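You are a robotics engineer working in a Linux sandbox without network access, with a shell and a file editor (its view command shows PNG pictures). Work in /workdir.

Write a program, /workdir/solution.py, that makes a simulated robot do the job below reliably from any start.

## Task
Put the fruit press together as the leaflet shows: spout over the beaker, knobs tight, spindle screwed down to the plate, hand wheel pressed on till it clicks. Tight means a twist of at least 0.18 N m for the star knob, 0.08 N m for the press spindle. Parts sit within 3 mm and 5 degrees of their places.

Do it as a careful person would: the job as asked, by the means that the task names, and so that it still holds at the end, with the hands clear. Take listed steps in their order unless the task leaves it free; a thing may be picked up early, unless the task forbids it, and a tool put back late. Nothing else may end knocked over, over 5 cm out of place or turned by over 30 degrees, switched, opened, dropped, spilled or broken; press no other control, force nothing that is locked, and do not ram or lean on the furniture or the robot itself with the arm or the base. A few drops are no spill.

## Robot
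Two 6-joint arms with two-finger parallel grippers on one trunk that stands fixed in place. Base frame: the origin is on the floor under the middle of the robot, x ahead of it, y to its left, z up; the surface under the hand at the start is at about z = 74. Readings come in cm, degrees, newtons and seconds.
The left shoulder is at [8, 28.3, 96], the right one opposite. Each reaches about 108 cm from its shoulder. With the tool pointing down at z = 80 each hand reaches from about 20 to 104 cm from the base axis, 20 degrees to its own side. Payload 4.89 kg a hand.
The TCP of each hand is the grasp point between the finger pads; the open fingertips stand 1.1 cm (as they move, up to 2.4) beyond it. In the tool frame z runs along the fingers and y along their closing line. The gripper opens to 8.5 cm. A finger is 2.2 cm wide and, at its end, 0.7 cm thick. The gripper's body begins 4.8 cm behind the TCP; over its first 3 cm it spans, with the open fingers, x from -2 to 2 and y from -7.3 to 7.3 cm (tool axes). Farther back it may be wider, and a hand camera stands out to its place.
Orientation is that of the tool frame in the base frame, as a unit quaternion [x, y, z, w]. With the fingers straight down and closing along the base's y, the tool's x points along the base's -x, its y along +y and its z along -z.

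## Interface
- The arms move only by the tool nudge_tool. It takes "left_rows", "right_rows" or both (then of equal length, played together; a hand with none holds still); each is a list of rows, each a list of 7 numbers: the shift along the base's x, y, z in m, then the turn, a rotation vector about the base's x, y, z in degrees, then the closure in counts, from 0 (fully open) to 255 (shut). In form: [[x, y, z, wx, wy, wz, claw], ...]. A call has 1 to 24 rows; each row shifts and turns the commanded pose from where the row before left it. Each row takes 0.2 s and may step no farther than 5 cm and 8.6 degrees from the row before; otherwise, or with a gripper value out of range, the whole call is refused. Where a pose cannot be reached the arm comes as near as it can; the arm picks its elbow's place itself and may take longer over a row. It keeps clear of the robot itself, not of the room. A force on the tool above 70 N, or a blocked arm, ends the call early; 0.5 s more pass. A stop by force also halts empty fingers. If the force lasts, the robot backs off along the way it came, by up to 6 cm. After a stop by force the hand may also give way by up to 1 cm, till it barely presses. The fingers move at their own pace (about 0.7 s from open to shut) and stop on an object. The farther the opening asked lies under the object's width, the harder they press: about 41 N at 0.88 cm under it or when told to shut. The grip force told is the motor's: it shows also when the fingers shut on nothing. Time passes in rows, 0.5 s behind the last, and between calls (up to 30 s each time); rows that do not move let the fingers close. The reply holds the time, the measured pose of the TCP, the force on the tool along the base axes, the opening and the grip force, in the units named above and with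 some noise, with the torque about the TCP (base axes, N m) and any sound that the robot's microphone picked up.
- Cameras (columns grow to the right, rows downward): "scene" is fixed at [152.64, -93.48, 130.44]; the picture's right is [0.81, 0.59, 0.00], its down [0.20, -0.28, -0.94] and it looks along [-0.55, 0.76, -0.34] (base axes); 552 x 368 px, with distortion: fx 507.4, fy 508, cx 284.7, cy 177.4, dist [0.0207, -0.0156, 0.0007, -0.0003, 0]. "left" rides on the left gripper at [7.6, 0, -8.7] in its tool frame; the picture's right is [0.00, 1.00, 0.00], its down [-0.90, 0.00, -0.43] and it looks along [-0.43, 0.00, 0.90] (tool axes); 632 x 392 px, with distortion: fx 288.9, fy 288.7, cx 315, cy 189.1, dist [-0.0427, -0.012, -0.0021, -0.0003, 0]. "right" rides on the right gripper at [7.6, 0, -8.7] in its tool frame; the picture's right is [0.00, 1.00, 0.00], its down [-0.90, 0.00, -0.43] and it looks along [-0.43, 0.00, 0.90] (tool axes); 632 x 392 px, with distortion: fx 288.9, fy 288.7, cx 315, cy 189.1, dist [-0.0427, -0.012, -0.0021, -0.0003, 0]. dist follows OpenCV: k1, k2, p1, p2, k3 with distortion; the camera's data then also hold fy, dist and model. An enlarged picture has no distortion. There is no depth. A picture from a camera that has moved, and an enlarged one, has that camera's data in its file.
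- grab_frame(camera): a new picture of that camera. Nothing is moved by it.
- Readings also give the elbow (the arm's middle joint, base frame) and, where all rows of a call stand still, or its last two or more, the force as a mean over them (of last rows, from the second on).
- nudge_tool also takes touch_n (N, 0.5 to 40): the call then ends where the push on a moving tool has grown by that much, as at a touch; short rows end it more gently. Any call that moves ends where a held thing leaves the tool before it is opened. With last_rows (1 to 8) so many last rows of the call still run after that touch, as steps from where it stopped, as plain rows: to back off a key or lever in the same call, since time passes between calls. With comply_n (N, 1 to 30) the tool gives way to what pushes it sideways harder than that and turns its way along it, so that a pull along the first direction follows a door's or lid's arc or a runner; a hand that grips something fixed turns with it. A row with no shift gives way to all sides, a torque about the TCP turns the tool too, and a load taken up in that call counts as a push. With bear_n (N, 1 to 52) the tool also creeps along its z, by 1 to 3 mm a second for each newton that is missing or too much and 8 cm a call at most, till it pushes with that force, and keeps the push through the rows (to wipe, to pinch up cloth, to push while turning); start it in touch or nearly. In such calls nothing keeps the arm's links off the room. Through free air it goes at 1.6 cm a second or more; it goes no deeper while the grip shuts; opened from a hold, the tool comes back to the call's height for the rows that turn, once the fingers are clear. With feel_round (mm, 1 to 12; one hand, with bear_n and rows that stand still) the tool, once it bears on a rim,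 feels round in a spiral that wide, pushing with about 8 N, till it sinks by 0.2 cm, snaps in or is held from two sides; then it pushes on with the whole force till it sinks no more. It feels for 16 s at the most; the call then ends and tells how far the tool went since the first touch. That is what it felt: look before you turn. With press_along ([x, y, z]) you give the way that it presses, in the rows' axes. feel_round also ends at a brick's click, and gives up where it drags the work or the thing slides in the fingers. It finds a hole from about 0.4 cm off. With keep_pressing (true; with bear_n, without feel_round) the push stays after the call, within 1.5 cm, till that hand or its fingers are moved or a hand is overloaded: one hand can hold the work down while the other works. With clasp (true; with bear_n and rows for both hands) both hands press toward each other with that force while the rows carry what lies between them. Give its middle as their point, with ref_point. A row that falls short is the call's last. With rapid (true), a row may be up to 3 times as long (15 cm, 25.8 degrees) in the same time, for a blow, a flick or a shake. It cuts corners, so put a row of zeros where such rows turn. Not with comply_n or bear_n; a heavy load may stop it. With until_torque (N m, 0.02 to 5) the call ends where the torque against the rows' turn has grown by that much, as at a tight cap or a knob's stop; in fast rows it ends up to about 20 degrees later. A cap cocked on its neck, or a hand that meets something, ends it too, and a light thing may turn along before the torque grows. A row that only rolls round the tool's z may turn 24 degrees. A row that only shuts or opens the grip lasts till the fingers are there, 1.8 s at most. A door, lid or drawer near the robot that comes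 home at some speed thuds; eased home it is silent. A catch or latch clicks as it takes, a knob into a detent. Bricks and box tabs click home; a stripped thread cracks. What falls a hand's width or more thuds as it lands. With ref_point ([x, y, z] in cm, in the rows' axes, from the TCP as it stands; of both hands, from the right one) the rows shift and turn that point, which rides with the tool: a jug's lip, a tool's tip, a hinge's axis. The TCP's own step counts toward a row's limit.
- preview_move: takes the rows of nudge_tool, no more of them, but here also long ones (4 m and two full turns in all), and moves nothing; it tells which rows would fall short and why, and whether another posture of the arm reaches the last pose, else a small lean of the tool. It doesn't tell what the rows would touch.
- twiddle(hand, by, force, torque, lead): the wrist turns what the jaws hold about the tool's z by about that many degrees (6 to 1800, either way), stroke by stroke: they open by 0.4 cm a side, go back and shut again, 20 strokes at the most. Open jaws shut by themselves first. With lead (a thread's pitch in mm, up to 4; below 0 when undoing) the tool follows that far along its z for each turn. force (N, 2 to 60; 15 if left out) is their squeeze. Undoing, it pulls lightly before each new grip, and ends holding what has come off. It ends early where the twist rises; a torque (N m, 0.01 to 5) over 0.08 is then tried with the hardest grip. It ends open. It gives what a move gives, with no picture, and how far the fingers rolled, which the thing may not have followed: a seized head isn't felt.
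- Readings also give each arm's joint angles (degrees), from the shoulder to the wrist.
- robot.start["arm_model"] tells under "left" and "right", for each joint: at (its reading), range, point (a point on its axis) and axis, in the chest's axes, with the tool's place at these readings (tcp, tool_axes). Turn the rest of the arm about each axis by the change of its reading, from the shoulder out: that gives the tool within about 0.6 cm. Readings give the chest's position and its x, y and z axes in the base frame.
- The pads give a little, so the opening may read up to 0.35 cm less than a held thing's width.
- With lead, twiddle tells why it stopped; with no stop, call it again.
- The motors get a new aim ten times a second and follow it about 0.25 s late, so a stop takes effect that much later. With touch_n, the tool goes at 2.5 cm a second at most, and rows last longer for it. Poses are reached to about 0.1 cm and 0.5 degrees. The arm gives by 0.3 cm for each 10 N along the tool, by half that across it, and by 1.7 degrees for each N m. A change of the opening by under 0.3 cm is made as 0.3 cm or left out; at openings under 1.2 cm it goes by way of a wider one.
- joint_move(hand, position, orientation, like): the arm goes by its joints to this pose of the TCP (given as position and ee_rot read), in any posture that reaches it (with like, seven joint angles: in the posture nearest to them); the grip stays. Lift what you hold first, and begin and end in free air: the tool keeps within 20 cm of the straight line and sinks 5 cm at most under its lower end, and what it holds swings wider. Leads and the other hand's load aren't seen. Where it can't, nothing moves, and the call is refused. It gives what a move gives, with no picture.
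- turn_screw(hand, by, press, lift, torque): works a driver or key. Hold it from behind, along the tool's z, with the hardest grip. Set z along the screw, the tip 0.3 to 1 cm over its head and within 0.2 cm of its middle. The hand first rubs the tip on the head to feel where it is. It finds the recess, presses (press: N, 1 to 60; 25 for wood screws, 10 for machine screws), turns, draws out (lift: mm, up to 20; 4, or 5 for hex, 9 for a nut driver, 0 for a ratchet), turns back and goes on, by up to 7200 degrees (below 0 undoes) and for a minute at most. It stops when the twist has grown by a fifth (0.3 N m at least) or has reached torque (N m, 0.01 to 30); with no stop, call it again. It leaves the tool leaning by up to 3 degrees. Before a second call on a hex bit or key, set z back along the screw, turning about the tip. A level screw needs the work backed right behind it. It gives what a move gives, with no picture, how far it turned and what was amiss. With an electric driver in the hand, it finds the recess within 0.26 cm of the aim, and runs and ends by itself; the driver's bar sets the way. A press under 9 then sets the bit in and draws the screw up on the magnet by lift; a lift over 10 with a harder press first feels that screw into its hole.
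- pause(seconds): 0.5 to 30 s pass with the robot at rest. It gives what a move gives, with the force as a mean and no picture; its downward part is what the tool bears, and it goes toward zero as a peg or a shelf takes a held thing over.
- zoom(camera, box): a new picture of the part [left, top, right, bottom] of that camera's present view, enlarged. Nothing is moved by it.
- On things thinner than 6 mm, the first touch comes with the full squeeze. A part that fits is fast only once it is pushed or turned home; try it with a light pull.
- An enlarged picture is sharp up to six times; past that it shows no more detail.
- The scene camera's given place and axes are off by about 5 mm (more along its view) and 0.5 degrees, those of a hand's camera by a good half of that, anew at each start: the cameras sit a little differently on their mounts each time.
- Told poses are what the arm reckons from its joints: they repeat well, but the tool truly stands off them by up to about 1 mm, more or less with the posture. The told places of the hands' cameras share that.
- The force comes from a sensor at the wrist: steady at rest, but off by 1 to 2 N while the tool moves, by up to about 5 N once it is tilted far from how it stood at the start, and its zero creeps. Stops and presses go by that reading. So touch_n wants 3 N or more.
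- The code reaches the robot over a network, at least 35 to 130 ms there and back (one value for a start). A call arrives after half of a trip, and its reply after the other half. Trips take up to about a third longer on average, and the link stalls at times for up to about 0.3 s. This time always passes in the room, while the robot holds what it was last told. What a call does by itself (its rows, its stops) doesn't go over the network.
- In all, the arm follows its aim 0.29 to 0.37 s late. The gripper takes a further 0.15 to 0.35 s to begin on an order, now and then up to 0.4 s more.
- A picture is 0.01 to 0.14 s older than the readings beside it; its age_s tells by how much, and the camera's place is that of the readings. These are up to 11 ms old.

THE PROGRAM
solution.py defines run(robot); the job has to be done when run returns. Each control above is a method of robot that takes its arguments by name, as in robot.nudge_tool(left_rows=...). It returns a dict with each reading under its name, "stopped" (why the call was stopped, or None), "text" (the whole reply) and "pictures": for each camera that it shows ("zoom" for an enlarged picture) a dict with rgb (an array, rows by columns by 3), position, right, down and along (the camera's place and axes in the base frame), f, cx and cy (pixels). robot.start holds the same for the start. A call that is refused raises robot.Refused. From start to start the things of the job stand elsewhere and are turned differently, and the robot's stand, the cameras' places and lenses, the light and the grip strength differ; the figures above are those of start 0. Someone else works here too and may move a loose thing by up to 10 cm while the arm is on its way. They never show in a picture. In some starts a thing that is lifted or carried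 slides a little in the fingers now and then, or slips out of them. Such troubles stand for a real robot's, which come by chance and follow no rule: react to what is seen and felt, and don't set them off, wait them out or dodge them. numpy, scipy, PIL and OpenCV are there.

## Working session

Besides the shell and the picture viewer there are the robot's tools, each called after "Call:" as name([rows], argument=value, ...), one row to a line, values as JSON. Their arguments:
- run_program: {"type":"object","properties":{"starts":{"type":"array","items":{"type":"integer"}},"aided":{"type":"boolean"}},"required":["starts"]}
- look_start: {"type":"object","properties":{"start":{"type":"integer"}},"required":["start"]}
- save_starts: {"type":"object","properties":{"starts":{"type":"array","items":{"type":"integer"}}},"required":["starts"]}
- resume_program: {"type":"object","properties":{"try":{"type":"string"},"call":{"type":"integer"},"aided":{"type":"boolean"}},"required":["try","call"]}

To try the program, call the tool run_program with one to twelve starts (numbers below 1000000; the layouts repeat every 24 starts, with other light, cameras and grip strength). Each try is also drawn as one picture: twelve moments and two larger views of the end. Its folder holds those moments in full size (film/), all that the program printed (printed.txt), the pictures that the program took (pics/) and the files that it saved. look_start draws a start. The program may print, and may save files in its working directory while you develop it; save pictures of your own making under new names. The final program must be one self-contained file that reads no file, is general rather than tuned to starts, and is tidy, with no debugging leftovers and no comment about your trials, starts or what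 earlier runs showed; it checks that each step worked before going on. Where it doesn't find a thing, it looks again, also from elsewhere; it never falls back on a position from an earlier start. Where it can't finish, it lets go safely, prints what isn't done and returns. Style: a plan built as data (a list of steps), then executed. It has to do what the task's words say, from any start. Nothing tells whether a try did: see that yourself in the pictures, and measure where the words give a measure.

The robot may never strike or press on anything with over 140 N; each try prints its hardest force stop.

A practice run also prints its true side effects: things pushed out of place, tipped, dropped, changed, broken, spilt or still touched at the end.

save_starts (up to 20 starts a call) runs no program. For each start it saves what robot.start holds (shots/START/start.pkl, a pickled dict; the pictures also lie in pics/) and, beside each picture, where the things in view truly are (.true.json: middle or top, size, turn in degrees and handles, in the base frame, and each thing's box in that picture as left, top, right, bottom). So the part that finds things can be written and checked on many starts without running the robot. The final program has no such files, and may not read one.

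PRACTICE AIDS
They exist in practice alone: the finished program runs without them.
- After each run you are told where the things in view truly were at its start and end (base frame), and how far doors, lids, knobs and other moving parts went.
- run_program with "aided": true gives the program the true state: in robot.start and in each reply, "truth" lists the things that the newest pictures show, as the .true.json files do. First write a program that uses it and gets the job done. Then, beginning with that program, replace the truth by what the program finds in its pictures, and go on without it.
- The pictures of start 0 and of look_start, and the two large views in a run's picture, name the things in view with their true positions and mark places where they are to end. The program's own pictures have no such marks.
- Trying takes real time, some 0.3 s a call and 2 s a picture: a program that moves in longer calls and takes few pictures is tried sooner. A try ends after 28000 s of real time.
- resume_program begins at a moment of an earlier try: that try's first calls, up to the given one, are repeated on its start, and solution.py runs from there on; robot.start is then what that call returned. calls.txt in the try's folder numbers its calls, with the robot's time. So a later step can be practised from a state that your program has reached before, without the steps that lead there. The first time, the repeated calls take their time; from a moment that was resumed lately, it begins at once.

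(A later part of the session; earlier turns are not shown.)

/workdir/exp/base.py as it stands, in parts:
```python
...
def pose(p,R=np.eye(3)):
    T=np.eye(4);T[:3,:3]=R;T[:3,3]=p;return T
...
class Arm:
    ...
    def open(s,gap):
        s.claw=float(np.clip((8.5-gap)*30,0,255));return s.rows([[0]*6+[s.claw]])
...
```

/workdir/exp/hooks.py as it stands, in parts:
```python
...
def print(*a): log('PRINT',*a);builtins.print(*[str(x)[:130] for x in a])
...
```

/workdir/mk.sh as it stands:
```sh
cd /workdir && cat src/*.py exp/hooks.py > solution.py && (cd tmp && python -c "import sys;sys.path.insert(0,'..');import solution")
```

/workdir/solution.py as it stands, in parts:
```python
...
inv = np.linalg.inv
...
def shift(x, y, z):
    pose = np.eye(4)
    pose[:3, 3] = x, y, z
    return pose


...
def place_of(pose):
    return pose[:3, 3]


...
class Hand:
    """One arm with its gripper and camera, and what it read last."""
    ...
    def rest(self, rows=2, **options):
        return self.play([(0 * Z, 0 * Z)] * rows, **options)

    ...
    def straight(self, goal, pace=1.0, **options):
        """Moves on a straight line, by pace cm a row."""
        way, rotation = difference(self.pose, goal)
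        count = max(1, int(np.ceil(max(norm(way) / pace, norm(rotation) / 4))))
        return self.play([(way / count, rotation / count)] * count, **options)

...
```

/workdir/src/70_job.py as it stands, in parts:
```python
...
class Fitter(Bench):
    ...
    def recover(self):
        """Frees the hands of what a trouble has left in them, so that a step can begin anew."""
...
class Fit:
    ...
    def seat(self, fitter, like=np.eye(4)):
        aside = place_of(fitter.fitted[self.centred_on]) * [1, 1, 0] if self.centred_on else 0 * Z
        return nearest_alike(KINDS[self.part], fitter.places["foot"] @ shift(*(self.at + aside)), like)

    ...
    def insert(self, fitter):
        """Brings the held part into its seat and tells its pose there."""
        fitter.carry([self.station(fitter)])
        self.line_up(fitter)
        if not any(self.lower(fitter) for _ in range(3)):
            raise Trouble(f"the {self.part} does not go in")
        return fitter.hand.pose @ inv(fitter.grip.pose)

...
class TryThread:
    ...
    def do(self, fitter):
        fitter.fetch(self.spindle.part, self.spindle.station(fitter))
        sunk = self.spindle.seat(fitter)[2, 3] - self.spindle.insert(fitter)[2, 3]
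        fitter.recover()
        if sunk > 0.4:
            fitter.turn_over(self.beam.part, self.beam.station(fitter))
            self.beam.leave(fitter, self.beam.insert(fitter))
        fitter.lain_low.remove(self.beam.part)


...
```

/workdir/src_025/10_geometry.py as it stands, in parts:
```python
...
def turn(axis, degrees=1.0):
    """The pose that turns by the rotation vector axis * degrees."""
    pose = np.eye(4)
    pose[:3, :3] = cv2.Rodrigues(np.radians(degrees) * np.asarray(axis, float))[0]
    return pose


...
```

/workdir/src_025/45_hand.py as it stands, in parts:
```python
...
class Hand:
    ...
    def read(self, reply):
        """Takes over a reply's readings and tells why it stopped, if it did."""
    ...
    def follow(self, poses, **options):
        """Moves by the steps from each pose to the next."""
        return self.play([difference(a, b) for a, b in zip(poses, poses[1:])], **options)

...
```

```bash
cd /workdir && cat src/60_bench.py src/50_grips.py
```

```text
# ---------------------------------------------------------------- keeping track of the table

LOOKOUT = shift(*place_of(CAMERA)) @ turn(Y, -15)
BOARDS = {"wide board": 35, "narrow board": 50}  # How far outward of each the arms have room low down.
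PARTS = ("pan", "basket", "plate", "beam", "wheel", "spindle", "first knob", "second knob", "beaker")
ON_THE_TABLE = (0.5, 0.5, 0.03, 0.02, 0.02, 3)
NEAR_BY = (0.4, 0.4, 0.05, 0.5, 0.5, 3)
CAMERA_DOUBT = (0.2,) * 6

# Rounds of looks over the table, as the left camera's x, y, lean and roll; the right camera mirrors them.
SURVEYS = [[(68, 2, 8, 90), (68, 44, -8, -90)], [(45, 8, 8, 90), (75, 35, 0, -90)]]


def gazing(point, distance, bearing, slant, roll):
    """The tool pose whose camera looks at a point from a distance."""
    return shift(*point) @ turn(Z, bearing) @ turn(Y, slant) @ turn(Z, roll) @ shift(0, 0, distance) @ DOWN @ inv(LOOKOUT)


def overhead(side, x, y, lean, roll):
    return mirrored(shift(x, y, TABLE + 58) @ turn(X, lean) @ turn(Z, roll) @ DOWN @ shift(*-place_of(CAMERA)), side)


def on_table(pose):
    return shift(*place_of(pose)[:2], TABLE) @ turn(Z, yaw_of(pose))


class Bench:
    """The hands, and what their cameras have shown: the places of things, and the parts' poses on the foot."""

    def __init__(self, robot):
        self.hands = {1: Hand(robot, "left", 1), -1: Hand(robot, "right", -1)}
        self.places, self.fitted = {}, {}
        self.calibrated = self.foot_lost = False

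    def shape_of(self, name, but=()):
        shape = KINDS[name].shape
        if name != "foot":
            return shape
        return Shape(shape.solids, shape.walls, [(KINDS[part].shape, pose) for part, pose in self.fitted.items() if part not in but])

    def things(self, but=()):
        return [(self.shape_of(name, but), pose) for name, pose in self.places.items() if name not in but]

    def obstacles(self, but=()):
        """The things, the table, and whatever may stand low on either side of the work."""
        lanes = {side: 54 for side in self.hands}
        for board in self.places.keys() & BOARDS:
            y = self.places[board][1, 3]
            lanes[np.sign(y)] = abs(y) + BOARDS[board]
        furniture = [Box((-99, 199), (side * lane, side * 199), (0, TABLE + 30)) for side, lane in lanes.items()]
        return [(Shape([Box((-99, 199), (-199, 199), (0, TABLE)), *furniture]), np.eye(4)), *self.things(but)]

    def ground(self, point, radius):
        """The lowest and the highest ground, table or board, within a radius of a point."""
        boards = [(SHAPES[board], self.places[board]) for board in self.places.keys() & BOARDS]
        probes = np.concatenate([ring(r, TABLE + BOARD / 2, 16, point) for r in (radius / 2, radius)])
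        on_board = clearance(probes, boards) < 0
        return TABLE + BOARD * on_board.all(), TABLE + BOARD * on_board.any()

    def travel(self, hand, goal):
        hand.travel(goal, [*self.obstacles(), self.hands[-hand.side].solid()])

    def go_to_best(self, hand, poses, costs):
        """Goes to the cheapest pose that has a free way to it and tells which that is."""
        for index in np.argsort(costs)[:8]:
            if np.isfinite(costs[index]):
                try:
                    self.travel(hand, poses[index])
                    return index
                except NoWay:
                    continue
        raise NoWay(f"the {hand.name} hand cannot get where it is needed")

    def view_costs(self, hand, poses, name, point):
        """How awkward it is to look at a thing from each pose, and the joint angles there."""
        joints = joints_for(poses, hand.side)
        costs, reached = np.full(len(poses), np.inf), np.isfinite(joints[:, 0])
        if reached.any():
            obstacles = [*self.obstacles(), self.hands[-hand.side].solid()]
            share = room(joints[reached], hand.side, hand_balls(WIDE_OPEN), obstacles, extra=2.5)
            costs[reached] = np.where(share > 0.3, 30 * (1 - share), np.inf)
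        eyes = carried(poses, place_of(CAMERA)[None])[:, 0]
        for aside in ring(2.5, 0, 4):
            costs += 20 * Shape(members=self.things([name])).blocks(np.tile(point + aside, (len(eyes), 1)), eyes)
        return costs, np.nan_to_num(joints)

    def park(self, hand):
        """Brings a hand to its own side, where it is out of the way and sees the press."""
        if not hand.parked and "foot" in self.places:
            foot = place_of(self.places["foot"])
            poses = np.array([gazing(foot + 12 * Z, distance, hand.side * bearing, 56, roll)
                              for distance in (54, 60) for bearing in range(90, 140, 10) for roll in (150, 180, 210)])
            costs, _ = self.view_costs(hand, poses, "foot", foot + 5 * Z)
            hand.asked = WIDE_OPEN
            self.go_to_best(hand, poses, costs + np.arange(len(poses)) / 10)
            hand.parked = True

    def look_round(self, hand, name, point, radius, distance, count):
        """Enlarged views of a ball round the point, from directions and with rolls that differ."""
        self.park(self.hands[-hand.side])
        hand.asked = WIDE_OPEN
        angles = itertools.product(range(0, 360, 30), (12, 25, 38), range(0, 360, 45))
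        poses = np.array([gazing(point, distance, *each) for each in angles])
        costs, joints = self.view_costs(hand, poses, name, point)
        ways = unit(carried(poses, place_of(CAMERA)[None])[:, 0] - point)
        views = []
        for _ in range(count):
            index = self.go_to_best(hand, poses, costs + np.abs(joints - hand.joints).max(1) / 8)
            views.append(hand.picture(point, radius))
            costs += 60 * np.exp(-(norm(ways - ways[index], axis=1) / 0.55) ** 2)
            costs += 20 * (count - 2) * np.exp(-((joints[:, 5] - joints[index, 5]) / 80) ** 2)
        return views

    def survey(self, stations):
        """Views of the whole table from above, each with the hand that took it."""
        views = []
        for hand in sorted(self.hands.values(), key=lambda hand: hand.side * hand.pose[1, 3]):
            hand.asked = WIDE_OPEN
            if "leaflet" not in self.places and hand.pose[2, 3] < TABLE + 44:
                hand.straight(shift(0, 0, TABLE + 44 - hand.pose[2, 3]) @ hand.pose, ROW_SHIFT)
            if hand.side * hand.pose[1, 3] < 30:
                self.travel(hand, overhead(hand.side, *stations[-1]))
        for hand, station in itertools.product(self.hands.values(), stations):
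            with suppress(NoWay):
                self.travel(hand, overhead(hand.side, *station))
            views += [(hand, hand.picture(np.array([x, 23 * hand.side, TABLE]), 24)) for x in (47, 90)]
        return views

    def locate(self, name, views):
        """Finds one of the large things in views from afar."""
        kind, screens = KINDS[name], self.things([name, *PARTS])
        spots = Chart(views, (70, 0), 52, screens).spots(name, 3)
        if kind.shape.walls:
            sighting = Sighting(views, self.shape_of(name), place_of(spots[0][0]), screens)
            fits = [sighting.standing(kind, spot) for spot, _ in spots]
            spots = [(pose, np.sqrt(by_edges * by_colour)) for (pose, by_edges), (_, by_colour) in zip(fits, spots)]
        pose, score = max(spots, key=likeliness)
        if score > 0.25:
            self.places[name] = on_table(pose)

    def calibrate_cameras(self):
        for hand in self.hands.values():
            foot = self.places["foot"]
            views = self.look_round(hand, "foot", apply(foot, np.array([0, -2, 4])), 14, 34, 5)
            mount, pose, score = calibrate(views, self.shape_of("foot"), foot)
            if score < 0.4:
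                del self.places["foot"]
                raise Trouble("the foot is not where it was seen")
            hand.mount, self.places["foot"] = mount, pose
        self.calibrated = True

    def taken(self, kind, point):
        """Whether a place is that of a loose part already found, or of a fitted one of this kind."""
        twins = [(kind.shape, self.places["foot"] @ pose) for part, pose in self.fitted.items() if KINDS[part] is kind]
        return any(norm((middle_of(shape, pose) - point)[:2]) < 2 or shape.distance(apply(inv(pose), point + 1.5 * Z[None]))[0] < 0.3
                   for shape, pose in self.things(["leaflet", "foot", *BOARDS]) + twins)

    def likely_spots(self, chart, kind, floors=(0,)):
        """Where a part may rest on the table or, above that, on the press; the likeliest first."""
        spots = [spot for marks in MARKS if marks.endswith(kind.name) for floor in floors for spot in chart.spots(marks, 6, floor)]
        return [pose for pose, score in sorted(spots, key=likeliness, reverse=True)
                if score > 0.1 and not self.taken(kind, place_of(pose)) and (pose[2, 3] == TABLE or self.near_press(place_of(pose)))]

    def near_press(self, point):
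        return norm((point - place_of(self.places["foot"]))[:2]) < 13

    def inspect(self, name, point):
        """Looks closely for a part near a point and tells whether it is there."""
        kind = KINDS[name]
        hand = self.hands[1 if point[1] > 0 else -1]
        try:
            views = self.look_round(hand, name, np.r_[point[:2], max(point[2] - 4, TABLE + 2)], max(8.0, kind.shape.extent + 1), 28, 2)
        except NoWay:
            return False
        spots = self.likely_spots(Chart(views, point, 14), kind, range(17 if self.near_press(point) else 1))
        for spot in [spot for spot in spots if norm((place_of(spot) - point)[:2]) < 9][:3]:
            spot[2, 3] = max(spot[2, 3], self.ground(place_of(spot), kind.shape.extent + 1)[0])
            pose, score = Sighting(views, kind.shape, place_of(spot), self.things(BOARDS)).resting(kind, spot)
            if score > 0.5:
                self.places[name] = pose
                return True
        return False

    def still_there(self, name, views, within):
        """Whether the views show a thing where it was last seen."""
        known = self.places[name]
        pose, score = fit(views, self.shape_of(name), known, NEAR_BY, 0.5, self.things([name]))
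        way, rotation = difference(known, pose)
        return score > 0.4 and norm(way) < within and norm(rotation) < 12 * within

    def take_stock(self, needed):
        """Looks over the table for all that is missing or has moved, till the needed things are found."""
        for stations in SURVEYS:
            taken_by = self.survey(stations)
            views = [view for _, view in taken_by]
            for name in ("foot", *BOARDS, *PARTS):
                if name in self.places and (name == "foot" and self.foot_lost or not self.still_there(name, views, 0.5)):
                    del self.places[name]
            for name in [name for name in ("leaflet", "foot") if name not in self.places]:
                self.locate(name, views)
            self.foot_lost = "foot" not in self.places
            if self.foot_lost:
                continue
            if not self.calibrated:
                self.calibrate_cameras()
                for hand, view in taken_by:
                    view.pose = view.told @ hand.mount
            for name in ["leaflet", *(name for name in BOARDS if name not in self.places)]:
                self.locate(name, views)
            chart = Chart(views, (70, 0), 52, self.things(["foot", *BOARDS, *PARTS]))
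            for name in PARTS:
                if name not in self.places and name not in self.fitted:
                    points = [place_of(spot) for spot in self.likely_spots(chart, KINDS[name])[:3]]
                    if self.fitted:
                        points += [apply(self.places["foot"], np.array([x, 0, 12])) for x in (0, POST_X, -POST_X)]
                    any(self.inspect(name, point) for point in points)
            if all(name in self.places for name in needed):
                return
        raise Missing(f"found no {', '.join(name for name in ('foot', *needed) if name not in self.places)}")

    def register(self, views, name, guess):
        """Sees anew where the foot stands, and sets each view of a part at the press right by the foot and the beam."""
        parts = [(SHAPES[part] if part == "beam" else Shape(KINDS[part].shape.solids), pose)
                 for part, pose in self.fitted.items() if part != name]
        press = Shape(SHAPES["foot"].solids, SHAPES["foot"].walls, parts)
        screens = [(KINDS[name].shape, guess), *self.things(["foot", name])]
        foot, _ = fit(views, press, self.places["foot"], ON_THE_TABLE, 0.7, screens)
        poses, scores = zip(*(fit([view], press, foot, CAMERA_DOUBT, 0.5, screens) for view in views))
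        if np.mean(scores) < 0.42:
            self.foot_lost = True
            self.locate("foot", [hand.picture() for hand in self.hands.values()])
            raise Trouble("the foot is not where it was seen")
        self.places["foot"] = on_table(np.mean(poses, axis=0))
        for view, pose in zip(views, poses):
            view.pose = self.places["foot"] @ inv(pose) @ view.pose
        return Sighting(views, KINDS[name].shape, place_of(guess), self.things([name]))

    def watch(self, hand, name, guess):
        """What both cameras show of a part at the press, from where they are."""
        points = np.r_[apply(guess, KINDS[name].shape.corners), apply(self.places["foot"], SHAPES["foot"].corners)]
        hand.rest(1)
        views = [hand.picture(points, 1.5), self.hands[-hand.side].picture(points, 1.5)]
        views[1].screens.append(hand.solid())
        return self.register(views, name, guess)

    def free_spots(self, name):
        """Points on flat ground round the foot where a part has room to be put down, the roomiest first."""
        radius = norm(KINDS[name].shape.corners[:, :2], axis=1).max()
        foot, spots = place_of(self.places["foot"]), []
        for x, y in itertools.product(foot[0] + np.arange(-24, 25, 2), foot[1] + np.arange(-34, 35, 2)):
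            low, high = self.ground((x, y), min(radius, 4.5) + 1.5)
            over = np.concatenate([ring(r, TABLE + 1.5, 24, (x, y)) for r in np.arange(0, radius + 2.5, 0.7)])
            if low == high and clearance(over, self.things([name])).min() > 0.3:
                free = clearance(over[:1], self.things([name, *BOARDS]))[0]
                spots.append((min(free - radius, 6), np.array([x, y, low])))
        return [point for _, point in sorted(spots, key=lambda spot: -spot[0])]

# ---------------------------------------------------------------- choosing a grip

PLAY = 1.4
STAND_OFF = 5.0
LIFT = 4.0
PITCHES = np.r_[-150:151:15, -38, 38]


@dataclass
class Grip:
    """The tool's pose in a part's frame, the width that it holds and how unsure that hold is."""

    pose: np.ndarray
    width: float
    cost: float = 0.0


def grips_of(kind):
    for site in kind.sites:
        balls = np.concatenate([hand_balls(site.width + PLAY / 2), hand_balls(site.width + PLAY)])
        for pitch, depth in itertools.product(PITCHES[np.abs(PITCHES) <= site.steepest], site.depths):
            pose = site.pose @ turn(Y, pitch) @ DOWN @ shift(0, 0, depth - fingertip(site.width))
            if (kind.shape.distance(apply(pose, balls[:, :3])) > balls[:, 3]).all():
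                yield Grip(pose, site.width, site.cost + 5 * (site.depths[0] - depth))


def pushes(height):
    """Ways to set shut fingertips on the middle of a top at a height: plumb, or leaning on the edge of one."""
    for lean in 0, 8, -8, 16, -16, 24, -24:
        yield Grip(shift(0, 0, height) @ turn(X, lean) @ shift(0, 0.5 * np.sign(lean), fingertip(0)) @ DOWN, 0.0, abs(lean) / 4)


def squared(kind, pose):
    """The same pose of a round part, turned about its axis till its y is level."""
    if kind.period >= 180 or tilt_of(pose) < 1:
        return pose
    return pose @ turn(Z, np.degrees(np.arctan2(pose[2, 1], pose[2, 0])))


def backed(poses, distance=STAND_OFF):
    return poses @ shift(0, 0, -distance)


def lean_cost(poses):
    lean = np.degrees(np.arccos(np.clip(-poses[:, 2, 2], -1, 1)))
    return np.where(lean < 100, (lean / 30) ** 2 + lean / 30, np.inf)


@dataclass
class Station:
    """Where a part is taken or put: the poses that it may have there, how far it rises from there, and what is in the way."""

    poses: np.ndarray
    rise: float
    obstacles: list
    shunned: list = ()
    watched: bool = False

    def stages(self, grip):
        tools, wide = self.poses @ grip.pose, grip.width + PLAY
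        return [(tools, wide), (tools, grip.width), (backed(tools, 2), wide), (backed(tools), wide),
                (shift(0, 0, self.rise) @ tools, grip.width)]

    def reach_costs(self, grip, side):
        """How awkward each pose is for the arm with this grip; infinite if it is out of reach."""
        tools = self.poses @ grip.pose
        cost = lean_cost(tools) + 1.5 * self.watched * (1 - np.abs(tools[:, 1, 1]))
        for shunned_side, tool in self.shunned:
            apart = norm(tools[:, :3, :3] - tool[:3, :3], axis=(1, 2)) + norm(tools[:, :3, 3] - place_of(tool), axis=1) / 4
            cost += 8 * (side == shunned_side) * np.exp(-(apart / 0.6) ** 2)
        joints = joints_for(np.concatenate([stage for stage, _ in self.stages(grip)]), side).reshape(-1, len(tools), 6)
        cramped = np.exp(-np.minimum(joints - JOINT_LOW, JOINT_HIGH - joints) / 12).sum((0, 2))
        return cost + np.nan_to_num(cramped, nan=np.inf)

    def costs(self, grip, side, least_room=0.02):
        """The same with the want of room added; infinite if the hand would touch something."""
        cost = self.reach_costs(grip, side)
        for stage, gap in self.stages(grip):
            left = np.isfinite(cost)
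            if left.any():
                share = room(joints_for(stage[left], side), side, hand_balls(gap), self.obstacles)
                cost[left] += np.where(share > least_room, 5 * (1 - share) ** 2 + 30 * np.exp(-np.abs(share) / 0.08), np.inf)
        return cost


@dataclass
class Transfer:
    """A way to bring a part to a station: the hand's side, the grip, and the part's pose that the grip refers to."""

    cost: float = np.inf
    side: int = 0
    grip: Grip = None
    pose: np.ndarray = None


def best_transfer(kind, source, target, limit=100.0):
    """The easiest transfer from one station to another; its cost is infinite if there is none under the limit."""
    options = []
    for grip, side in itertools.product(grips_of(kind) if limit > 0 else (), (1, -1)):
        own = grip.cost + max(0.0, -side * source.poses[0, 1, 3]) / 3
        options.append((own + source.reach_costs(grip, side).min() + target.reach_costs(grip, side).min(), own, grip, side))
    best = Transfer()
    for least, own, grip, side in sorted(options, key=lambda option: option[0]):
        if least < limit:
            taking = own + source.costs(grip, side)
            if taking.min() < limit:
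                cost = taking.min() + target.costs(grip, side).min()
                if cost < limit:
                    limit, best = cost, Transfer(cost, side, grip, source.poses[taking.argmin()])
    return best


def best_handover(kind, station, midair):
    """A grip for the left hand and one for the right that suit a station, and that can hold the part from opposite sides in midair.

    Tells both, the right one also as it lies opposite the left one, and how awkward each pose in midair is.
    """
    middle = shift(*middle_of(kind.shape, np.eye(4)))
    left, right = ([(station.costs(grip, side).min() + grip.cost, grip) for grip in grips_of(kind)] for side in (1, -1))
    pairs = [(first + second, giving, taking) for (first, giving), (second, taking) in itertools.product(left, right)]
    for _, giving, taking in sorted((pair for pair in pairs if np.isfinite(pair[0])), key=lambda pair: pair[0]):
        opposite = Grip(middle @ turn(X, 180) @ inv(middle) @ taking.pose, taking.width)
        balls = hand_balls(taking.width + PLAY)
        if (clearance(apply(opposite.pose, balls[:, :3]), [(gripper(giving.width), giving.pose)]) > balls[:, 3] + 1.5).all():
            costs = midair.costs(giving, 1) + midair.costs(opposite, -1)
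            if np.isfinite(costs.min()):
                return giving, taking, opposite, costs
    raise Trouble(f"the {kind.name} cannot be passed from hand to hand")


def longest_stroke(kind, station):
    """The side and grip that turn a standing round part farthest at a time, the yaw to begin at, and how far they turn."""
    strokes, step = [], 360 // len(station.poses)
    for grip, side in itertools.product(grips_of(kind), (1, -1)):
        lean = 180 - tilt_of(grip.pose)
        if lean < 35 and grip.cost < 2:
            costs = station.costs(grip, side, least_room=0.2)
            for first in np.flatnonzero(np.isfinite(costs)):
                onward = np.r_[np.roll(costs[::-1], first + 1), np.inf]
                count = np.argmax(np.isinf(onward))
                sweep = (count - 1) * step
                merit = sweep - 4 * lean - 10 * (onward[:count].mean() + grip.cost)
                strokes.append((merit, side, grip, first * step, sweep))
    if not strokes:
        raise Trouble(f"no hand reaches the {kind.name}")
    return max(strokes, key=lambda stroke: stroke[0])[1:]
```

```bash
cd /workdir && python - <<'E'
p='src/70_job.py';s=open(p).read()
a='''        sunk = self.spindle.seat(fitter)[2, 3] - self.spindle.insert(fitter)[2, 3]
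        fitter.recover()
        if sunk > 0.4:
'''
b='''        pose = self.spindle.insert(fitter)
        fitter.hand.follow([pose @ turn(Z, unscrewed) @ fitter.grip.pose for unscrewed in range(0, 25, 4)])
        fitter.recover()
        if pose[2, 3] < self.spindle.seat(fitter)[2, 3] - 0.4:
'''
assert a in s
open(p,'w').write(s.replace(a,b))
E
sh mk.sh; ls runs | tail -5
```

```text
025_start23
025_start8
026_start14
027_start8
028_start8
```

Call:
resume_program(try="runs/025_start8", call=249, aided=true)

```text
start 8: the program ran to its end; ended at 1076 s after 349 calls; force stops 0; side effects: none; picture: runs/029_start8/film.png
truly, at the start (base frame, cm): fruit press foot middle [78.4, 0.2, 82.2], turned 95.0 degrees; juice beaker middle [102.2, 26.6, 75.7], turned -165.0 degrees; juice pan middle [71.6, -20.5, 76.1], turned 90.0 degrees; press basket middle [92.5, -25.9, 78.3], turned 143.0 degrees; pressing plate middle [72.2, 21.5, 76.4], turned 87.0 degrees; cross beam middle [64.2, 27.4, 76.3], turned 87.0 degrees; star knob middle [87.1, 17.6, 75.8], turned -63.0 degrees; star knob middle [84.0, 31.5, 75.8], turned -44.0 degrees; press spindle middle [81.2, 20.3, 76.0], turned -19.0 degrees; hand wheel middle [73.1, 36.0, 76.2], turned 160.0 degrees; fruit press leaflet middle [49.1, -9.5, 87.3], turned 91.0 degrees; press beam board middle [77.0, 26.7, 75.6], turned 87.0 degrees; press basket board middle [78.0, -20.5, 74.4], turned 90.0 degrees; kitchen scale tare button middle [64.4, 69.5, 91.9], slid to -0.0 (shut 0.0, open 0.2)
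truly, at the end (base frame, cm): fruit press foot middle [78.4, 0.2, 82.2], turned 95.0 degrees; juice beaker middle [85.0, 0.8, 76.9], turned -156.0 degrees; juice pan middle [76.6, -0.1, 79.6], turned 95.0 degrees; press basket middle [74.8, -0.3, 82.9], turned -160.0 degrees; pressing plate middle [74.8, -0.2, 85.6], turned 103.0 degrees; cross beam middle [86.5, 7.2, 79.0], turned 3.0 degrees; star knob middle [87.1, 17.6, 75.8], turned -63.0 degrees; star knob middle [65.1, 11.7, 75.0], turned -65.0 degrees; press spindle middle [85.6, 10.1, 76.9], turned 161.0 degrees; hand wheel middle [73.1, 36.0, 76.2], turned 160.0 degrees; press beam board middle [77.0, 26.7, 75.6], turned 87.0 degrees; press basket board middle [78.0, -20.5, 74.4], turned 90.0 degrees
truly, parts that move: kitchen scale tare button slides from 0 (shut) to 2 (open) mm: -0 at the start, -0 to -0 on the way, -0 at the end
fit the first knob: the foot is not where it was seen
fit the first knob: the foot is not where it was seen
fit the first knob: the foot is not where it was seen
fit the first knob: the foot is not where it was seen
fit the first knob: the foot is not where it was seen
fit the first knob: the foot is not where it was seen
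Not done: fit the first knob; screw the first knob tight; fit the second knob; screw the second knob tight; fit the spindle; screw the spind
```

```bash
cd /workdir; grep -n "=====\|PRINT" runs/029_start8/log.txt | head; sed -n 1,110p runs/029_start8/log.txt | cut -c1-260
```

```text
2:[252 411s] ===== try the beam's thread real 4 cpu 0
66:[291 473s] ===== fit the first knob real 139 cpu 11
86:[304 491s] PRINT fit the first knob: the foot is not where it was seen
87:[305 498s] ===== fit the first knob real 198 cpu 17
144:[355 592s] PRINT fit the first knob: the foot is not where it was seen
145:[356 599s] ===== fit the first knob real 392 cpu 49
201:[405 687s] PRINT fit the first knob: the foot is not where it was seen
202:[406 694s] ===== fit the first knob real 578 cpu 80
259:[456 787s] PRINT fit the first knob: the foot is not where it was seen
260:[457 794s] ===== fit the first knob real 761 cpu 113
[249 410s] RESUME fit the first knob 410.1
[252 411s] ===== try the beam's thread real 4 cpu 0
[252 411s] fetch spindle 
[252 411s] pick spindle cost 8.8 side 1 pitch 45 w 2.96 gc 1.5 
[254 416s]   . l 18  [75.28 22.3  81.79] g 4.45 0 F [-0.6 -0.4  1.8] M [0.12 0.04 0.05] q 107.9 -14.3
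[255 416s]   fit spindle 1 sc 0.71 moved [ 0.08 -0.15 -0.  ] [-0.04 -0.16  1.63] ERR [ 0.09 -0.07 -0.05] truetilt 81
[256 419s]   . l 6 {'touch_n': 4} [78.14 21.39 77.6 ] g 4.49 0 F [-0.5 -0.5  1.5] M [0.11 0.01 0.06] q 102.3 -13.2
[257 420s]   . l 1  [78.14 21.41 77.6 ] g 2.96 49 F [-0.2 -0.4  1.8] M [0.14 0.07 0.07] q 102.3 -13.2
[258 423s]   . l 4 {'touch_n': 12} [78.17 21.38 81.62] g 2.96 48 F [-0.4 -0.5  0.2] M [0.13 0.07 0.04] q 102.6 -13.2
[258 423s] carry 
[260 428s]   . l 24  [ 74.76   0.62 100.67] g 2.96 48 F [-0.9 -0.7 -0.1] M [-0.02  0.    0.  ] q 73.3 -119.4
[261 430s]   . l 3  [74.17 -0.74 99.89] g 2.96 48 F [-0.8 -1.2 -0.1] M [0.03 0.   0.05] q 72.6 -125.5
[262 431s]   . l 1  [74.17 -0.74 99.89] g 2.96 48 F [-0.9 -0.9 -0.1] M [ 0.   -0.01  0.02] q 72.6 -125.4
[264 431s]   fit foot 2 sc 0.52 moved [0.14 0.28 0.01] [ 0.   -0.   -0.88] ERR [0.27 0.32 0.01] truetilt 0 dyaw 0.4
[264 431s]   fit foot 1 sc 0.67 moved [-0.3  -0.36 -0.1 ] [-0.09  0.09 -0.04] ERR [-0.02 -0.03 -0.1 ] truetilt 0 dyaw 0.4
[264 431s]   fit foot 1 sc 0.68 moved [ 0.01 -0.03  0.05] [ 0.02 -0.06 -0.03] ERR [0.28 0.28 0.06] truetilt 0 dyaw 0.4
[264 431s]   fit spindle 2 sc 0.77 moved [-0.09  0.01  0.16] [ 0.14  0.05 -0.12] ERR [ 0.01 -0.03  0.19] truetilt 2
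[264 431s]   fit spindle 2 sc 0.79 moved [-0.09  0.09  0.13] [0.74 0.1  0.03] ERR [0.02 0.   0.16] truetilt 2
[264 431s]   fit spindle 2 sc 0.81 moved [-0.08  0.17  0.09] [ 1.41 -0.12  0.04] ERR [0.01 0.04 0.4 ] truetilt 2
[264 431s]   fit spindle 2 sc 0.75 moved [-0.26  0.02 -0.05] [-0.5   2.61  0.08] ERR [0.04 0.04 0.43] truetilt 2
[264 431s]   fit spindle 2 sc 0.78 moved [ 0.28  0.24 -0.12] [ 2.22 -3.16  0.03] ERR [ 0.   -0.03  0.2 ] truetilt 2
[264 431s] hold spindle t0.4 ERR [ 0.01 -0.03  0.19] truetilt 2 foot ERR [0.13 0.12 0.  ] truetilt 0 dyaw 0.4
[265 432s]   . l 1  [74.33 -0.57 99.98] g 2.96 47 F [-1.2 -1.3 -0.3] M [ 0.06 -0.08  0.05] q 72.8 -125.5
[266 434s]   . l 3 {'touch_n': 6} [74.27 -0.52 97.72] g 2.96 48 F [-1.2 -1.2  0. ] M [ 0.02 -0.05  0.04] q 74.0 -125.6
[266 434s] lower 
[267 435s]   . l 1  [74.28 -0.5  97.68] g 2.96 48 F [-1.  -1.3 -0.1] M [ 0.04 -0.03  0.06] q 74.0 -125.7
[269 435s]   fit foot 2 sc 0.51 moved [0.15 0.17 0.01] [-0.   -0.    0.01] ERR [0.27 0.29 0.01] truetilt 0 dyaw 0.4
[269 435s]   fit foot 1 sc 0.69 moved [-0.28 -0.33 -0.1 ] [-0.1   0.07  0.02] ERR [ 0.01 -0.02 -0.09] truetilt 0 dyaw 0.4
[269 435s]   fit foot 1 sc 0.66 moved [ 0.02 -0.03  0.06] [ 0.03 -0.06 -0.05] ERR [0.28 0.25 0.08] truetilt 0 dyaw 0.3
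[269 435s]   fit spindle 2 sc 0.77 moved [ 0.05 -0.01  0.02] [ 0.13  0.11 -0.14] ERR [ 0.05 -0.04  0.24] truetilt 1
[269 435s]   fit spindle 2 sc 0.78 moved [0.04 0.04 0.01] [ 0.5   0.15 -0.  ] ERR [ 0.06 -0.02  0.23] truetilt 1
[269 435s]   fit spindle 2 sc 0.83 moved [ 0.04  0.14 -0.1 ] [1.31 0.12 0.01] ERR [0.05 0.03 0.39] truetilt 1
[269 435s]   fit spindle 2 sc 0.73 moved [ 0.01  0.   -0.04] [0.07 0.72 0.05] ERR [0.2  0.05 0.47] truetilt 1
[269 435s]   fit spindle 2 sc 0.67 moved [ 0.24 -0.06  0.04] [ 0.07 -2.1   0.02] ERR [ 0.08 -0.09 -0.72] truetilt 1
[269 435s] hold spindle t1.6 ERR [0.05 0.03 0.39] truetilt 1 foot ERR [0.14 0.11 0.  ] truetilt 0 dyaw 0.4
[270 437s]   . l 1 {'touch_n': 6} [74.22 -0.53 97.57] g 2.96 48 F [-1.2 -0.9 -0.2] M [ 0.02 -0.05  0.03] q 75.0 -125.3
[271 438s]   . l 1  [74.22 -0.54 97.56] g 2.96 48 F [-1.1 -1.2 -0.2] M [ 0.04 -0.05  0.04] q 75.0 -125.3
[273 438s]   fit foot 2 sc 0.50 moved [0.13 0.2  0.  ] [ 0.   -0.    0.04] ERR [0.27 0.31 0.  ] truetilt 0 dyaw 0.4
[273 438s]   fit foot 1 sc 0.66 moved [-0.31 -0.34 -0.11] [-0.1   0.08 -0.  ] ERR [-0.02 -0.02 -0.11] truetilt 0 dyaw 0.4
[273 438s]   fit foot 1 sc 0.66 moved [ 0.02 -0.05  0.06] [ 0.03 -0.06 -0.06] ERR [0.28 0.26 0.07] truetilt 0 dyaw 0.4
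[273 438s]   fit spindle 2 sc 0.81 moved [-0.03  0.   -0.05] [ 0.12  0.01 -0.09] ERR [0.   0.12 0.33] truetilt 1
[273 438s]   fit spindle 2 sc 0.83 moved [-0.02  0.04 -0.06] [ 0.37 -0.07  0.01] ERR [-0.    0.13  0.32] truetilt 1
[273 438s]   fit spindle 2 sc 0.80 moved [-0.03 -0.07 -0.07] [-0.47  0.19 -0.01] ERR [0.01 0.07 0.03] truetilt 1
[273 438s]   fit spindle 2 sc 0.72 moved [ 0.02  0.01 -0.06] [-0.07  0.09  0.02] ERR [0.17 0.2  0.34] truetilt 1
[273 438s]   fit spindle 2 sc 0.74 moved [ 0.2  -0.11  0.04] [-0.28 -2.79  0.04] ERR [ 0.04  0.01 -0.56] truetilt 1
[273 438s] hold spindle t0.4 ERR [0.   0.12 0.33] truetilt 1 foot ERR [0.13 0.11 0.  ] truetilt 0 dyaw 0.4
[274 440s]   . l 4  [74.32 -0.52 97.21] g 2.96 48 F [-1.4 -1.  -0.2] M [ 0.03 -0.08  0.03] q 75.0 -125.3
[275 443s]   . l 11 {'touch_n': 4} [74.27 -0.6  95.89] g 2.96 48 F [-0.2 -1.   1.1] M [ 0.18 -0.11  0.03] q 75.4 -125.3 stopped in row 9 (left hand): the force on the tool changed by as much as was asked; the commanded pose now lies on the row's line, as far a
[275 443s] dab 0.30 [-0.01 -0.06  0.3 ]
[276 445s]   . l 6  [74.63 -0.82 95.9 ] g 2.96 48 F [-1.9  4.2  1.8] M [ 0.22 -0.07 -0.38] q 57.2 -93.1
[277 446s]   . l 4  [74.62 -0.82 95.9 ] g 2.96 48 F [-1.7  3.5  1.2] M [ 0.25 -0.11 -0.38] q 57.2 -93.0
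[278 449s]   . l 6 {'touch_n': 12} [74.13 -0.87 99.87] g 2.96 48 F [-1.6 -1.3 -2.9] M [ 0.07 -0.14  0.03] q 72.3 -124.6
[278 449s] put_down 
[278 449s] carry 
[280 455s]   . l 24  [82.6  13.18 81.28] g 2.92 48 F [0.3 2.3 8.6] M [-0.04 -0.03  0.19] q 84.9 -49.5
[281 456s]   . l 1  [82.61 13.18 81.27] g 2.92 48 F [0.5 1.9 8.2] M [-0.01 -0.04  0.22] q 84.9 -49.5
[282 459s]   . l 19 {'touch_n': 4} [82.56 13.2  78.92] g 2.96 48 F [ 0.8 -0.1 -0.9] M [ 0.39  0.25 -0.03] q 84.6 -49.7 stopped in row 9 (left hand): the force on the tool changed by as much as was asked; the commanded pose now lies on the row's line, as far al
[282 459s] let_go
[283 460s]   . l 1  [82.59 13.16 79.08] g 4.32 0 F [0.5 0.1 2.7] M [ 0.23  0.13 -0.02] q 84.5 -49.7
[284 462s]   . l 4  [80.99 15.73 83.08] g 4.32 0 F [ 0.2 -0.2  2.3] M [0.23 0.09 0.01] q 89.0 -51.9
[284 462s] inspect spindle 
[284 462s] look_round  spindle    
[286 463s]   . l 4  [79.75 17.99 93.01] g 8.52 0 F [ 0.  -0.2  1.8] M [0.14 0.02 0.01] q 81.0 -55.7
[289 467s]   . l 16  [80.69  6.28 93.25] g 8.52 0 F [-0.7 -0.3  0.3] M [ 0.02 -0.1  -0.01] q 45.9 -130.0
[290 467s]   settle spindle sc 0.63 [86.64  6.74 78.98] y23.8 t122.6 ERR [ 0.01 -0.1  -0.1 ] truetilt 124
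[291 473s] ===== fit the first knob real 139 cpu 11
[291 473s] fetch first knob 
[291 473s] pick first knob cost 0.3 side 1 pitch 0 w 3.5 gc 0.0 
[293 480s]   . l 24  [83.87 31.53 82.67] g 4.91 0 F [-0.3 -0.2  0.7] M [ 0.03 -0.05  0.01] q 66.6 -1.0
[294 480s]   fit knob 1 sc 0.90 moved [-0.02  0.01 -0.01] [0.01 0.02 0.25] ERR [-0.1   0.02  0.03] truetilt 0
[295 483s]   . l 6 {'touch_n': 4} [83.92 31.49 77.71] g 4.91 0 F [-0.2 -0.3  0.6] M [ 0.02 -0.04  0.02] q 68.2 -1.1
[296 485s]   . l 1  [83.98 31.57 77.69] g 3.35 46 F [-0.1 -0.3  0.7] M [ 0.04 -0.02  0.02] q 68.2 -1.2
[297 487s]   . l 4 {'touch_n': 12} [84.   31.55 81.73] g 3.35 46 F [-0.8 -0.1  0. ] M [ 0.02 -0.11  0.  ] q 67.0 -1.1
[297 487s] carry 
[299 490s]   . l 10  [74.41  8.41 95.94] g 3.35 47 F [-0.1  0.4  0. ] M [-0.04 -0.02  0.01] q 63.7 16.1
[300 491s]   . l 1  [74.43  8.43 95.92] g 3.35 46 F [0.  0.1 0.2] M [-0.02 -0.01  0.01] q 63.7 16.1
[302 491s]   fit foot 2 sc 0.29 moved [-0.02 -0.15  0.02] [ 0.   -0.    1.03] ERR [0.1  0.02 0.02] truetilt 0 dyaw 1.4
[302 491s]   fit foot 1 sc 0.33 moved [-0.13 -0.04  0.16] [-0.03 -0.08 -0.14] ERR [-0.04 -0.02  0.18] truetilt 0 dyaw 1.3
[302 491s]   fit foot 1 sc 0.37 moved [0.07 0.17 0.06] [-0.05 -0.19 -0.1 ] ERR [0.14 0.19 0.09] truetilt 0 dyaw 1.3
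[304 491s]   fit foot 2 sc 0.47 moved [ 0.08 -0.09  0.01] [-0.   -0.    0.67] ERR [-0.15  0.05  0.01] truetilt 0 dyaw 2.7
[304 491s]   fit foot 2 sc 0.42 moved [0.18 0.   0.02] [-0.   -0.   -1.08] ERR [-0.36 -0.08  0.02] truetilt 0 dyaw 3.9
[304 491s]   fit foot 2 sc 0.34 moved [ 0.07  0.1  -0.09] [-0.    0.   -0.63] ERR [-0.2  -1.29 -0.09] truetilt 0 dyaw 18.4
[304 491s]   fit foot 2 sc 0.33 moved [-0.    0.02 -0.12] [-0.    0.   -1.16] ERR [ 0.87 -1.54 -0.12] truetilt 0 dyaw 20.8
[304 491s]   fit foot 2 sc 0.28 moved [0.02 0.06 0.05] [-0.    0.   -0.31] ERR [-1.46  1.67  0.05] truetilt 0 dyaw -60.3
[304 491s]   fit foot 2 sc 0.31 moved [ 0.    0.02 -0.  ] [ 0.   -0.   -0.17] ERR [-2.24  1.29 -0.  ] truetilt 0 dyaw -69.2
[304 491s] PRINT fit the first knob: the foot is not where it was seen
[305 498s] ===== fit the first knob real 198 cpu 17
[306 499s]   . l 4  [74.43  8.43 95.92] g 3.35 46 F [-0.1  0.   0.1] M [ 0.   -0.01  0.01] q 63.7 16.1
[307 500s]   . l 1 {'touch_n': 12} [74.43  8.43 95.92] g 3.35 47 F [-0.2 -0.1  0.1] M [ 0.03 -0.04  0.01] q 63.7 16.1
[307 500s] put_down 
[307 500s] carry 
[309 504s]   . l 9  [64.92 11.76 80.87] g 3.35 46 F [-0.1  0.2  0.6] M [-0.03 -0.02  0.03] q 94.5 0.3
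[310 508s]   . l 17 {'touch_n': 4} [64.96 11.77 76.92] g 3.35 47 F [-0.9 -0.2  2.1] M [ 0.01 -0.08  0.02] q 95.4 0.2 stopped in row 16 (left hand): the force on the tool changed by as much as was asked; the commanded pose now lies on the row's line, as far alo
[310 508s] let_go
[311 509s]   . l 1  [64.95 11.77 76.91] g 4.88 0 F [-0.6 -0.3  1. ] M [ 0.03 -0.1   0.02] q 95.4 0.2
[312 510s]   . l 4  [64.95 11.8  81.86] g 4.88 0 F [-0.1  0.   0.6] M [ 0.   -0.03  0.  ] q 94.1 0.2
[312 510s] inspect first knob 
[312 510s] look_round  first knob    
[314 512s]   . l 6  [62.48 13.26 94.16] g 8.52 0 F [-0.2 -0.4  0.8] M [ 0.07 -0.02  0.02] q 100.9 -15.9
[317 517s]   . l 20  [75.02 21.66 87.67] g 8.52 0 F [1.1 0.4 2.7] M [ 0.22 -0.12  0.  ] q 45.0 63.3
[318 517s]   settle knob sc 0.89 [64.94 11.85 73.95] y29.5 t0.0 ERR [-0.06 -0.05 -0.  ] truetilt 0
[318 517s] take_stock 
[320 529s]   . l 24  [ 68.03  35.31 124.35] g 8.52 0 F [0.3 0.1 0.6] M [0.02 0.03 0.  ] q 53.5 -99.4
[321 530s]   . l 1  [ 67.99  35.28 124.42] g 8.52 0 F [ 0.1 -0.4  0.8] M [0.1  0.01 0.01] q 53.4 -99.3
[323 535s]   . l 24  [ 67.97  10.71 124.46] g 8.52 0 F [-0.6 -0.2  0.2] M [ 0.02 -0.09  0.  ] q 25.8 108.2
[324 536s]   . l 1  [ 67.97  10.73 124.49] g 8.52 0 F [-0.7  0.1  0.5] M [-0.03 -0.1  -0.01] q 25.8 108.0
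[328 542s]   . l 24  [ 68.06  35.24 124.41] g 8.52 0 F [-0.2 -0.4  1. ] M [ 0.09 -0.03  0.02] q 53.3 -99.6
[329 543s]   . l 1  [ 68.07  35.22 124.4 ] g 8.52 0 F [-0.3 -0.2  1. ] M [ 0.06 -0.05  0.02] q 53.3 -99.4
[333 549s]   . r 24  [ 68.03 -10.69 124.47] g 8.52 0 F [1.  0.5 0.4] M [-0.02  0.13  0.03] q 24.8 108.5
[337 554s]   . r 24  [ 67.98 -35.29 124.46] g 8.52 0 F [1.  1.5 1.2] M [-0.23  0.13  0.02] q 53.5 -99.6
```

```bash
cd /workdir && cat runs/028_start8/log.txt | cut -c1-220 | tail -40; cat runs/028_start8/printed.txt | tail -30; ls runs/028_start8 | head -20; tail -25 runs/028_start8/calls.txt | cut -c1-250
```

```text
0 [-0.1  0.2 -4.2] [('cross beam', 89.4), ('press spind', 93.2)]
10 [ 0.9 -0.6  2.1] [('cross beam', 88.7), ('press spind', 93.3)]
calls.txt
film
film.png
pics
printed.txt
solution.py
258 423.1 s nudge_tool
259 423.5 s preview_move
260 428.9 s nudge_tool
261 430.0 s nudge_tool
262 430.9 s nudge_tool
263 430.9 s zoom
264 431.1 s zoom
265 432.9 s nudge_tool
266 434.4 s nudge_tool
267 435.3 s nudge_tool
268 435.4 s zoom
269 435.5 s zoom
270 437.9 s nudge_tool
271 440.4 s nudge_tool
272 440.5 s grab_frame
273 441.8 s nudge_tool
274 443.2 s nudge_tool
275 444.5 s nudge_tool
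276 444.6 s grab_frame
277 446.1 s nudge_tool
278 447.7 s nudge_tool
279 449.0 s nudge_tool
280 450.7 s nudge_tool
281 451.9 s nudge_tool
282 452.0 s grab_framecat: runs/028_start8/log.txt: No such file or directory
```

```bash
cd /workdir && ls exp tmp | head -100; grep -n "dab " runs/027_start8/log.txt | head; sed -n 45,56p runs/027_start8/log.txt | cut -c1-200
```

```text
exp:
base.py
collect.py
hooks.py

tmp:
bf.py
board.py
bundle.py
cal.py
cmp.py
col.py
dev.py
dims.py
ed.py
far.py
far2.py
far3.py
fing.py
fl.py
fm.py
ho.py
kin.py
leaf.py
lg.py
loc.py
log.txt
m.png
m2.png
meas0.py
meas1.py
meas2.py
meas3.py
mem.py
mh.py
mont.py
mount9.pkl
ov.py
ov.txt
ov_left0.png
ov_left1.png
ov_right0.png
ov_right1.png
ov_scene0.png
ov_scene1.png
ovs.py
plan.py
pv.py
rl.py
rl2.py
sett.out
sett.py
show.py
spot.py
st.py
tr.py
v1.py
v2.py
v3.py
v4.py
v5.py
wv.py
38:[271 440s] dab 0.14 [-0.06 -0.04  0.14]
[277 456s]   . l 18 {'touch_n': 4} [82.49 13.37 77.12] g 2.92 48 F [1.  0.4 0.8] M [0.29 0.1  0.01] q 84.3 -51.8 stopped in row 16 (left hand): the force on the tool changed by as much as was asked; t
[277 456s] let_go
[278 457s]   . l 1  [82.5  13.36 77.15] g 4.36 0 F [0.7 0.1 2.1] M [ 0.18  0.13 -0.04] q 84.1 -51.4
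[279 458s]   . l 4  [81.   15.91 81.1 ] g 4.36 0 F [ 0.4 -0.3  2.1] M [0.23 0.09 0.  ] q 88.6 -53.6
[279 458s] inspect spindle 
[279 458s] look_round  spindle    
[281 460s]   . l 5  [79.83 18.02 93.08] g 8.52 0 F [-0.1 -0.2  1.6] M [0.12 0.01 0.02] q 80.6 -56.2
[284 464s]   . l 14  [80.66  6.35 93.25] g 8.52 0 F [-0.8 -0.4  0.1] M [ 0.04 -0.12 -0.04] q 45.8 -129.7
[285 464s]   settle spindle sc 0.45 [86.14  6.82 74.96] y27.8 t88.0 ERR [ 0.29 -0.64 -1.9 ] truetilt 127
[285 464s]   settle spindle sc 0.44 [86.15  6.84 74.49] y25.1 t80.9 ERR [ 0.31 -0.67 -1.87] truetilt 127
[285 464s]   settle spindle sc 0.32 [88.36 15.54 74.84] y-6.8 t67.3 ERR [ 0.73  4.32 -0.59] truetilt 127
[286 480s] ===== fit the first knob real 726 cpu 19
```

```bash
cd /workdir; tail -25 runs/028_start8/solution.py; sed -n 36,44p runs/027_start8/log.txt | cut -c1-200
```

```text
def run(robot):
    """Does the first step of the plan that is not done, again and again."""
    fitter, failed = Fitter(robot), []
    while (left := [step for step in PLAN if not step.done(fitter)]) and failed.count(left[0]) < ATTEMPTS:
        failed += [left[0]] * attempt(left[0], fitter, robot.Refused)
    if left:
        attempt(Clear(), fitter, robot.Refused)
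        print("Not done:", "; ".join(str(step) for step in PLAN if not step.done(fitter)))
    else:
        print("The fruit press is put together.")

def run(robot):
    h=Hand(robot,'left',1);h.asked=0
    def z():
        t=robot.grab_frame(camera='scene')['truth'];return [(x['name'][:11],x['centre'][2]) for x in t if x['name'] in('cross beam','press spindle')]
    axis=shift(75.2,-0.1,0);total=0
    for a in (0,10,15,20,25,30):
        total+=a
        if a: h.follow([axis@turn(Z,b)@inv(axis)@h.pose for b in np.linspace(0,a,6)])
        p=h.pose;h.rest(3);f=h.force
        h.straight(shift(0,0,.8)@p,.2);h.rest(3);r=z();print(total,(h.force-f).round(1),r)
        if dict(r)['cross beam']<88.9: return
        h.straight(p,.2)
[270 438s]   . l 4  [74.28 -0.53 97.41] g 2.92 47 F [-1.2 -1.  -0.2] M [ 0.01 -0.06  0.03] q 74.4 -125.4
[271 440s]   . l 11 {'touch_n': 4} [74.15 -0.61 95.9 ] g 2.92 48 F [-1.  -1.   1.3] M [ 0.08 -0.11  0.  ] q 75.2 -125.3 stopped in row 10 (left hand): the force on the tool changed by as much as was a
[271 440s] dab 0.14 [-0.06 -0.04  0.14]
[272 442s]   . l 4  [74.15 -0.61 95.9 ] g 2.92 48 F [-0.9 -1.5  1.1] M [ 0.12 -0.08  0.06] q 75.2 -125.3
[273 444s]   . l 5 {'touch_n': 12} [74.17 -0.68 99.99] g 2.92 47 F [-1.4 -1.  -3.2] M [ 0.05 -0.12  0.  ] q 72.5 -125.2
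[273 444s] put_down 
[273 444s] carry 
[275 451s]   . l 24  [82.56 13.38 81.19] g 2.92 47 F [1.3 1.7 6.1] M [0.04 0.02 0.17] q 84.4 -51.3
[276 452s]   . l 1  [82.55 13.39 81.17] g 2.92 48 F [1.3 1.6 6. ] M [0.04 0.03 0.16] q 84.5 -51.3
```

```bash
cd /workdir && sed -n 268,282p runs/029_start8/calls.txt; cat src/*.py > solution.py; cat >> solution.py <<'E'

def run(robot):
    h=Hand(robot,'left',1);h.asked=0
    def z():
        t=robot.grab_frame(camera='scene')['truth'];return [(x['name'][:11],x['centre'],x['yaw'],x['tilt']) for x in t if x['name'] in('cross beam','press spindle')]
    axis=shift(75.1,-0.1,0)
    h.rest(3);print('start',place_of(h.pose),h.force,h.torque,z())
    h.straight(shift(0,0,.3)@h.pose,.2);h.rest(3);print('lifted',h.force,h.torque,z())
    for a in range(8):
        h.follow([axis@turn(Z,b)@inv(axis)@h.pose for b in np.linspace(0,6,3)]);h.rest(3);print(6*a+6,h.force,h.torque,z())
    h.straight(shift(0,0,.8)@h.pose,.2);h.rest(3);print('lifted',h.force,h.torque,z())
E
```

```text
268 435.0 s zoom
269 435.1 s zoom
270 437.0 s nudge_tool
271 437.8 s nudge_tool
272 437.9 s zoom
273 438.0 s zoom
274 440.5 s nudge_tool
275 443.0 s nudge_tool
276 444.9 s nudge_tool
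277 446.3 s nudge_tool
278 448.6 s nudge_tool
279 449.9 s preview_move
280 455.4 s nudge_tool
281 456.3 s nudge_tool
282 458.6 s nudge_tool
```

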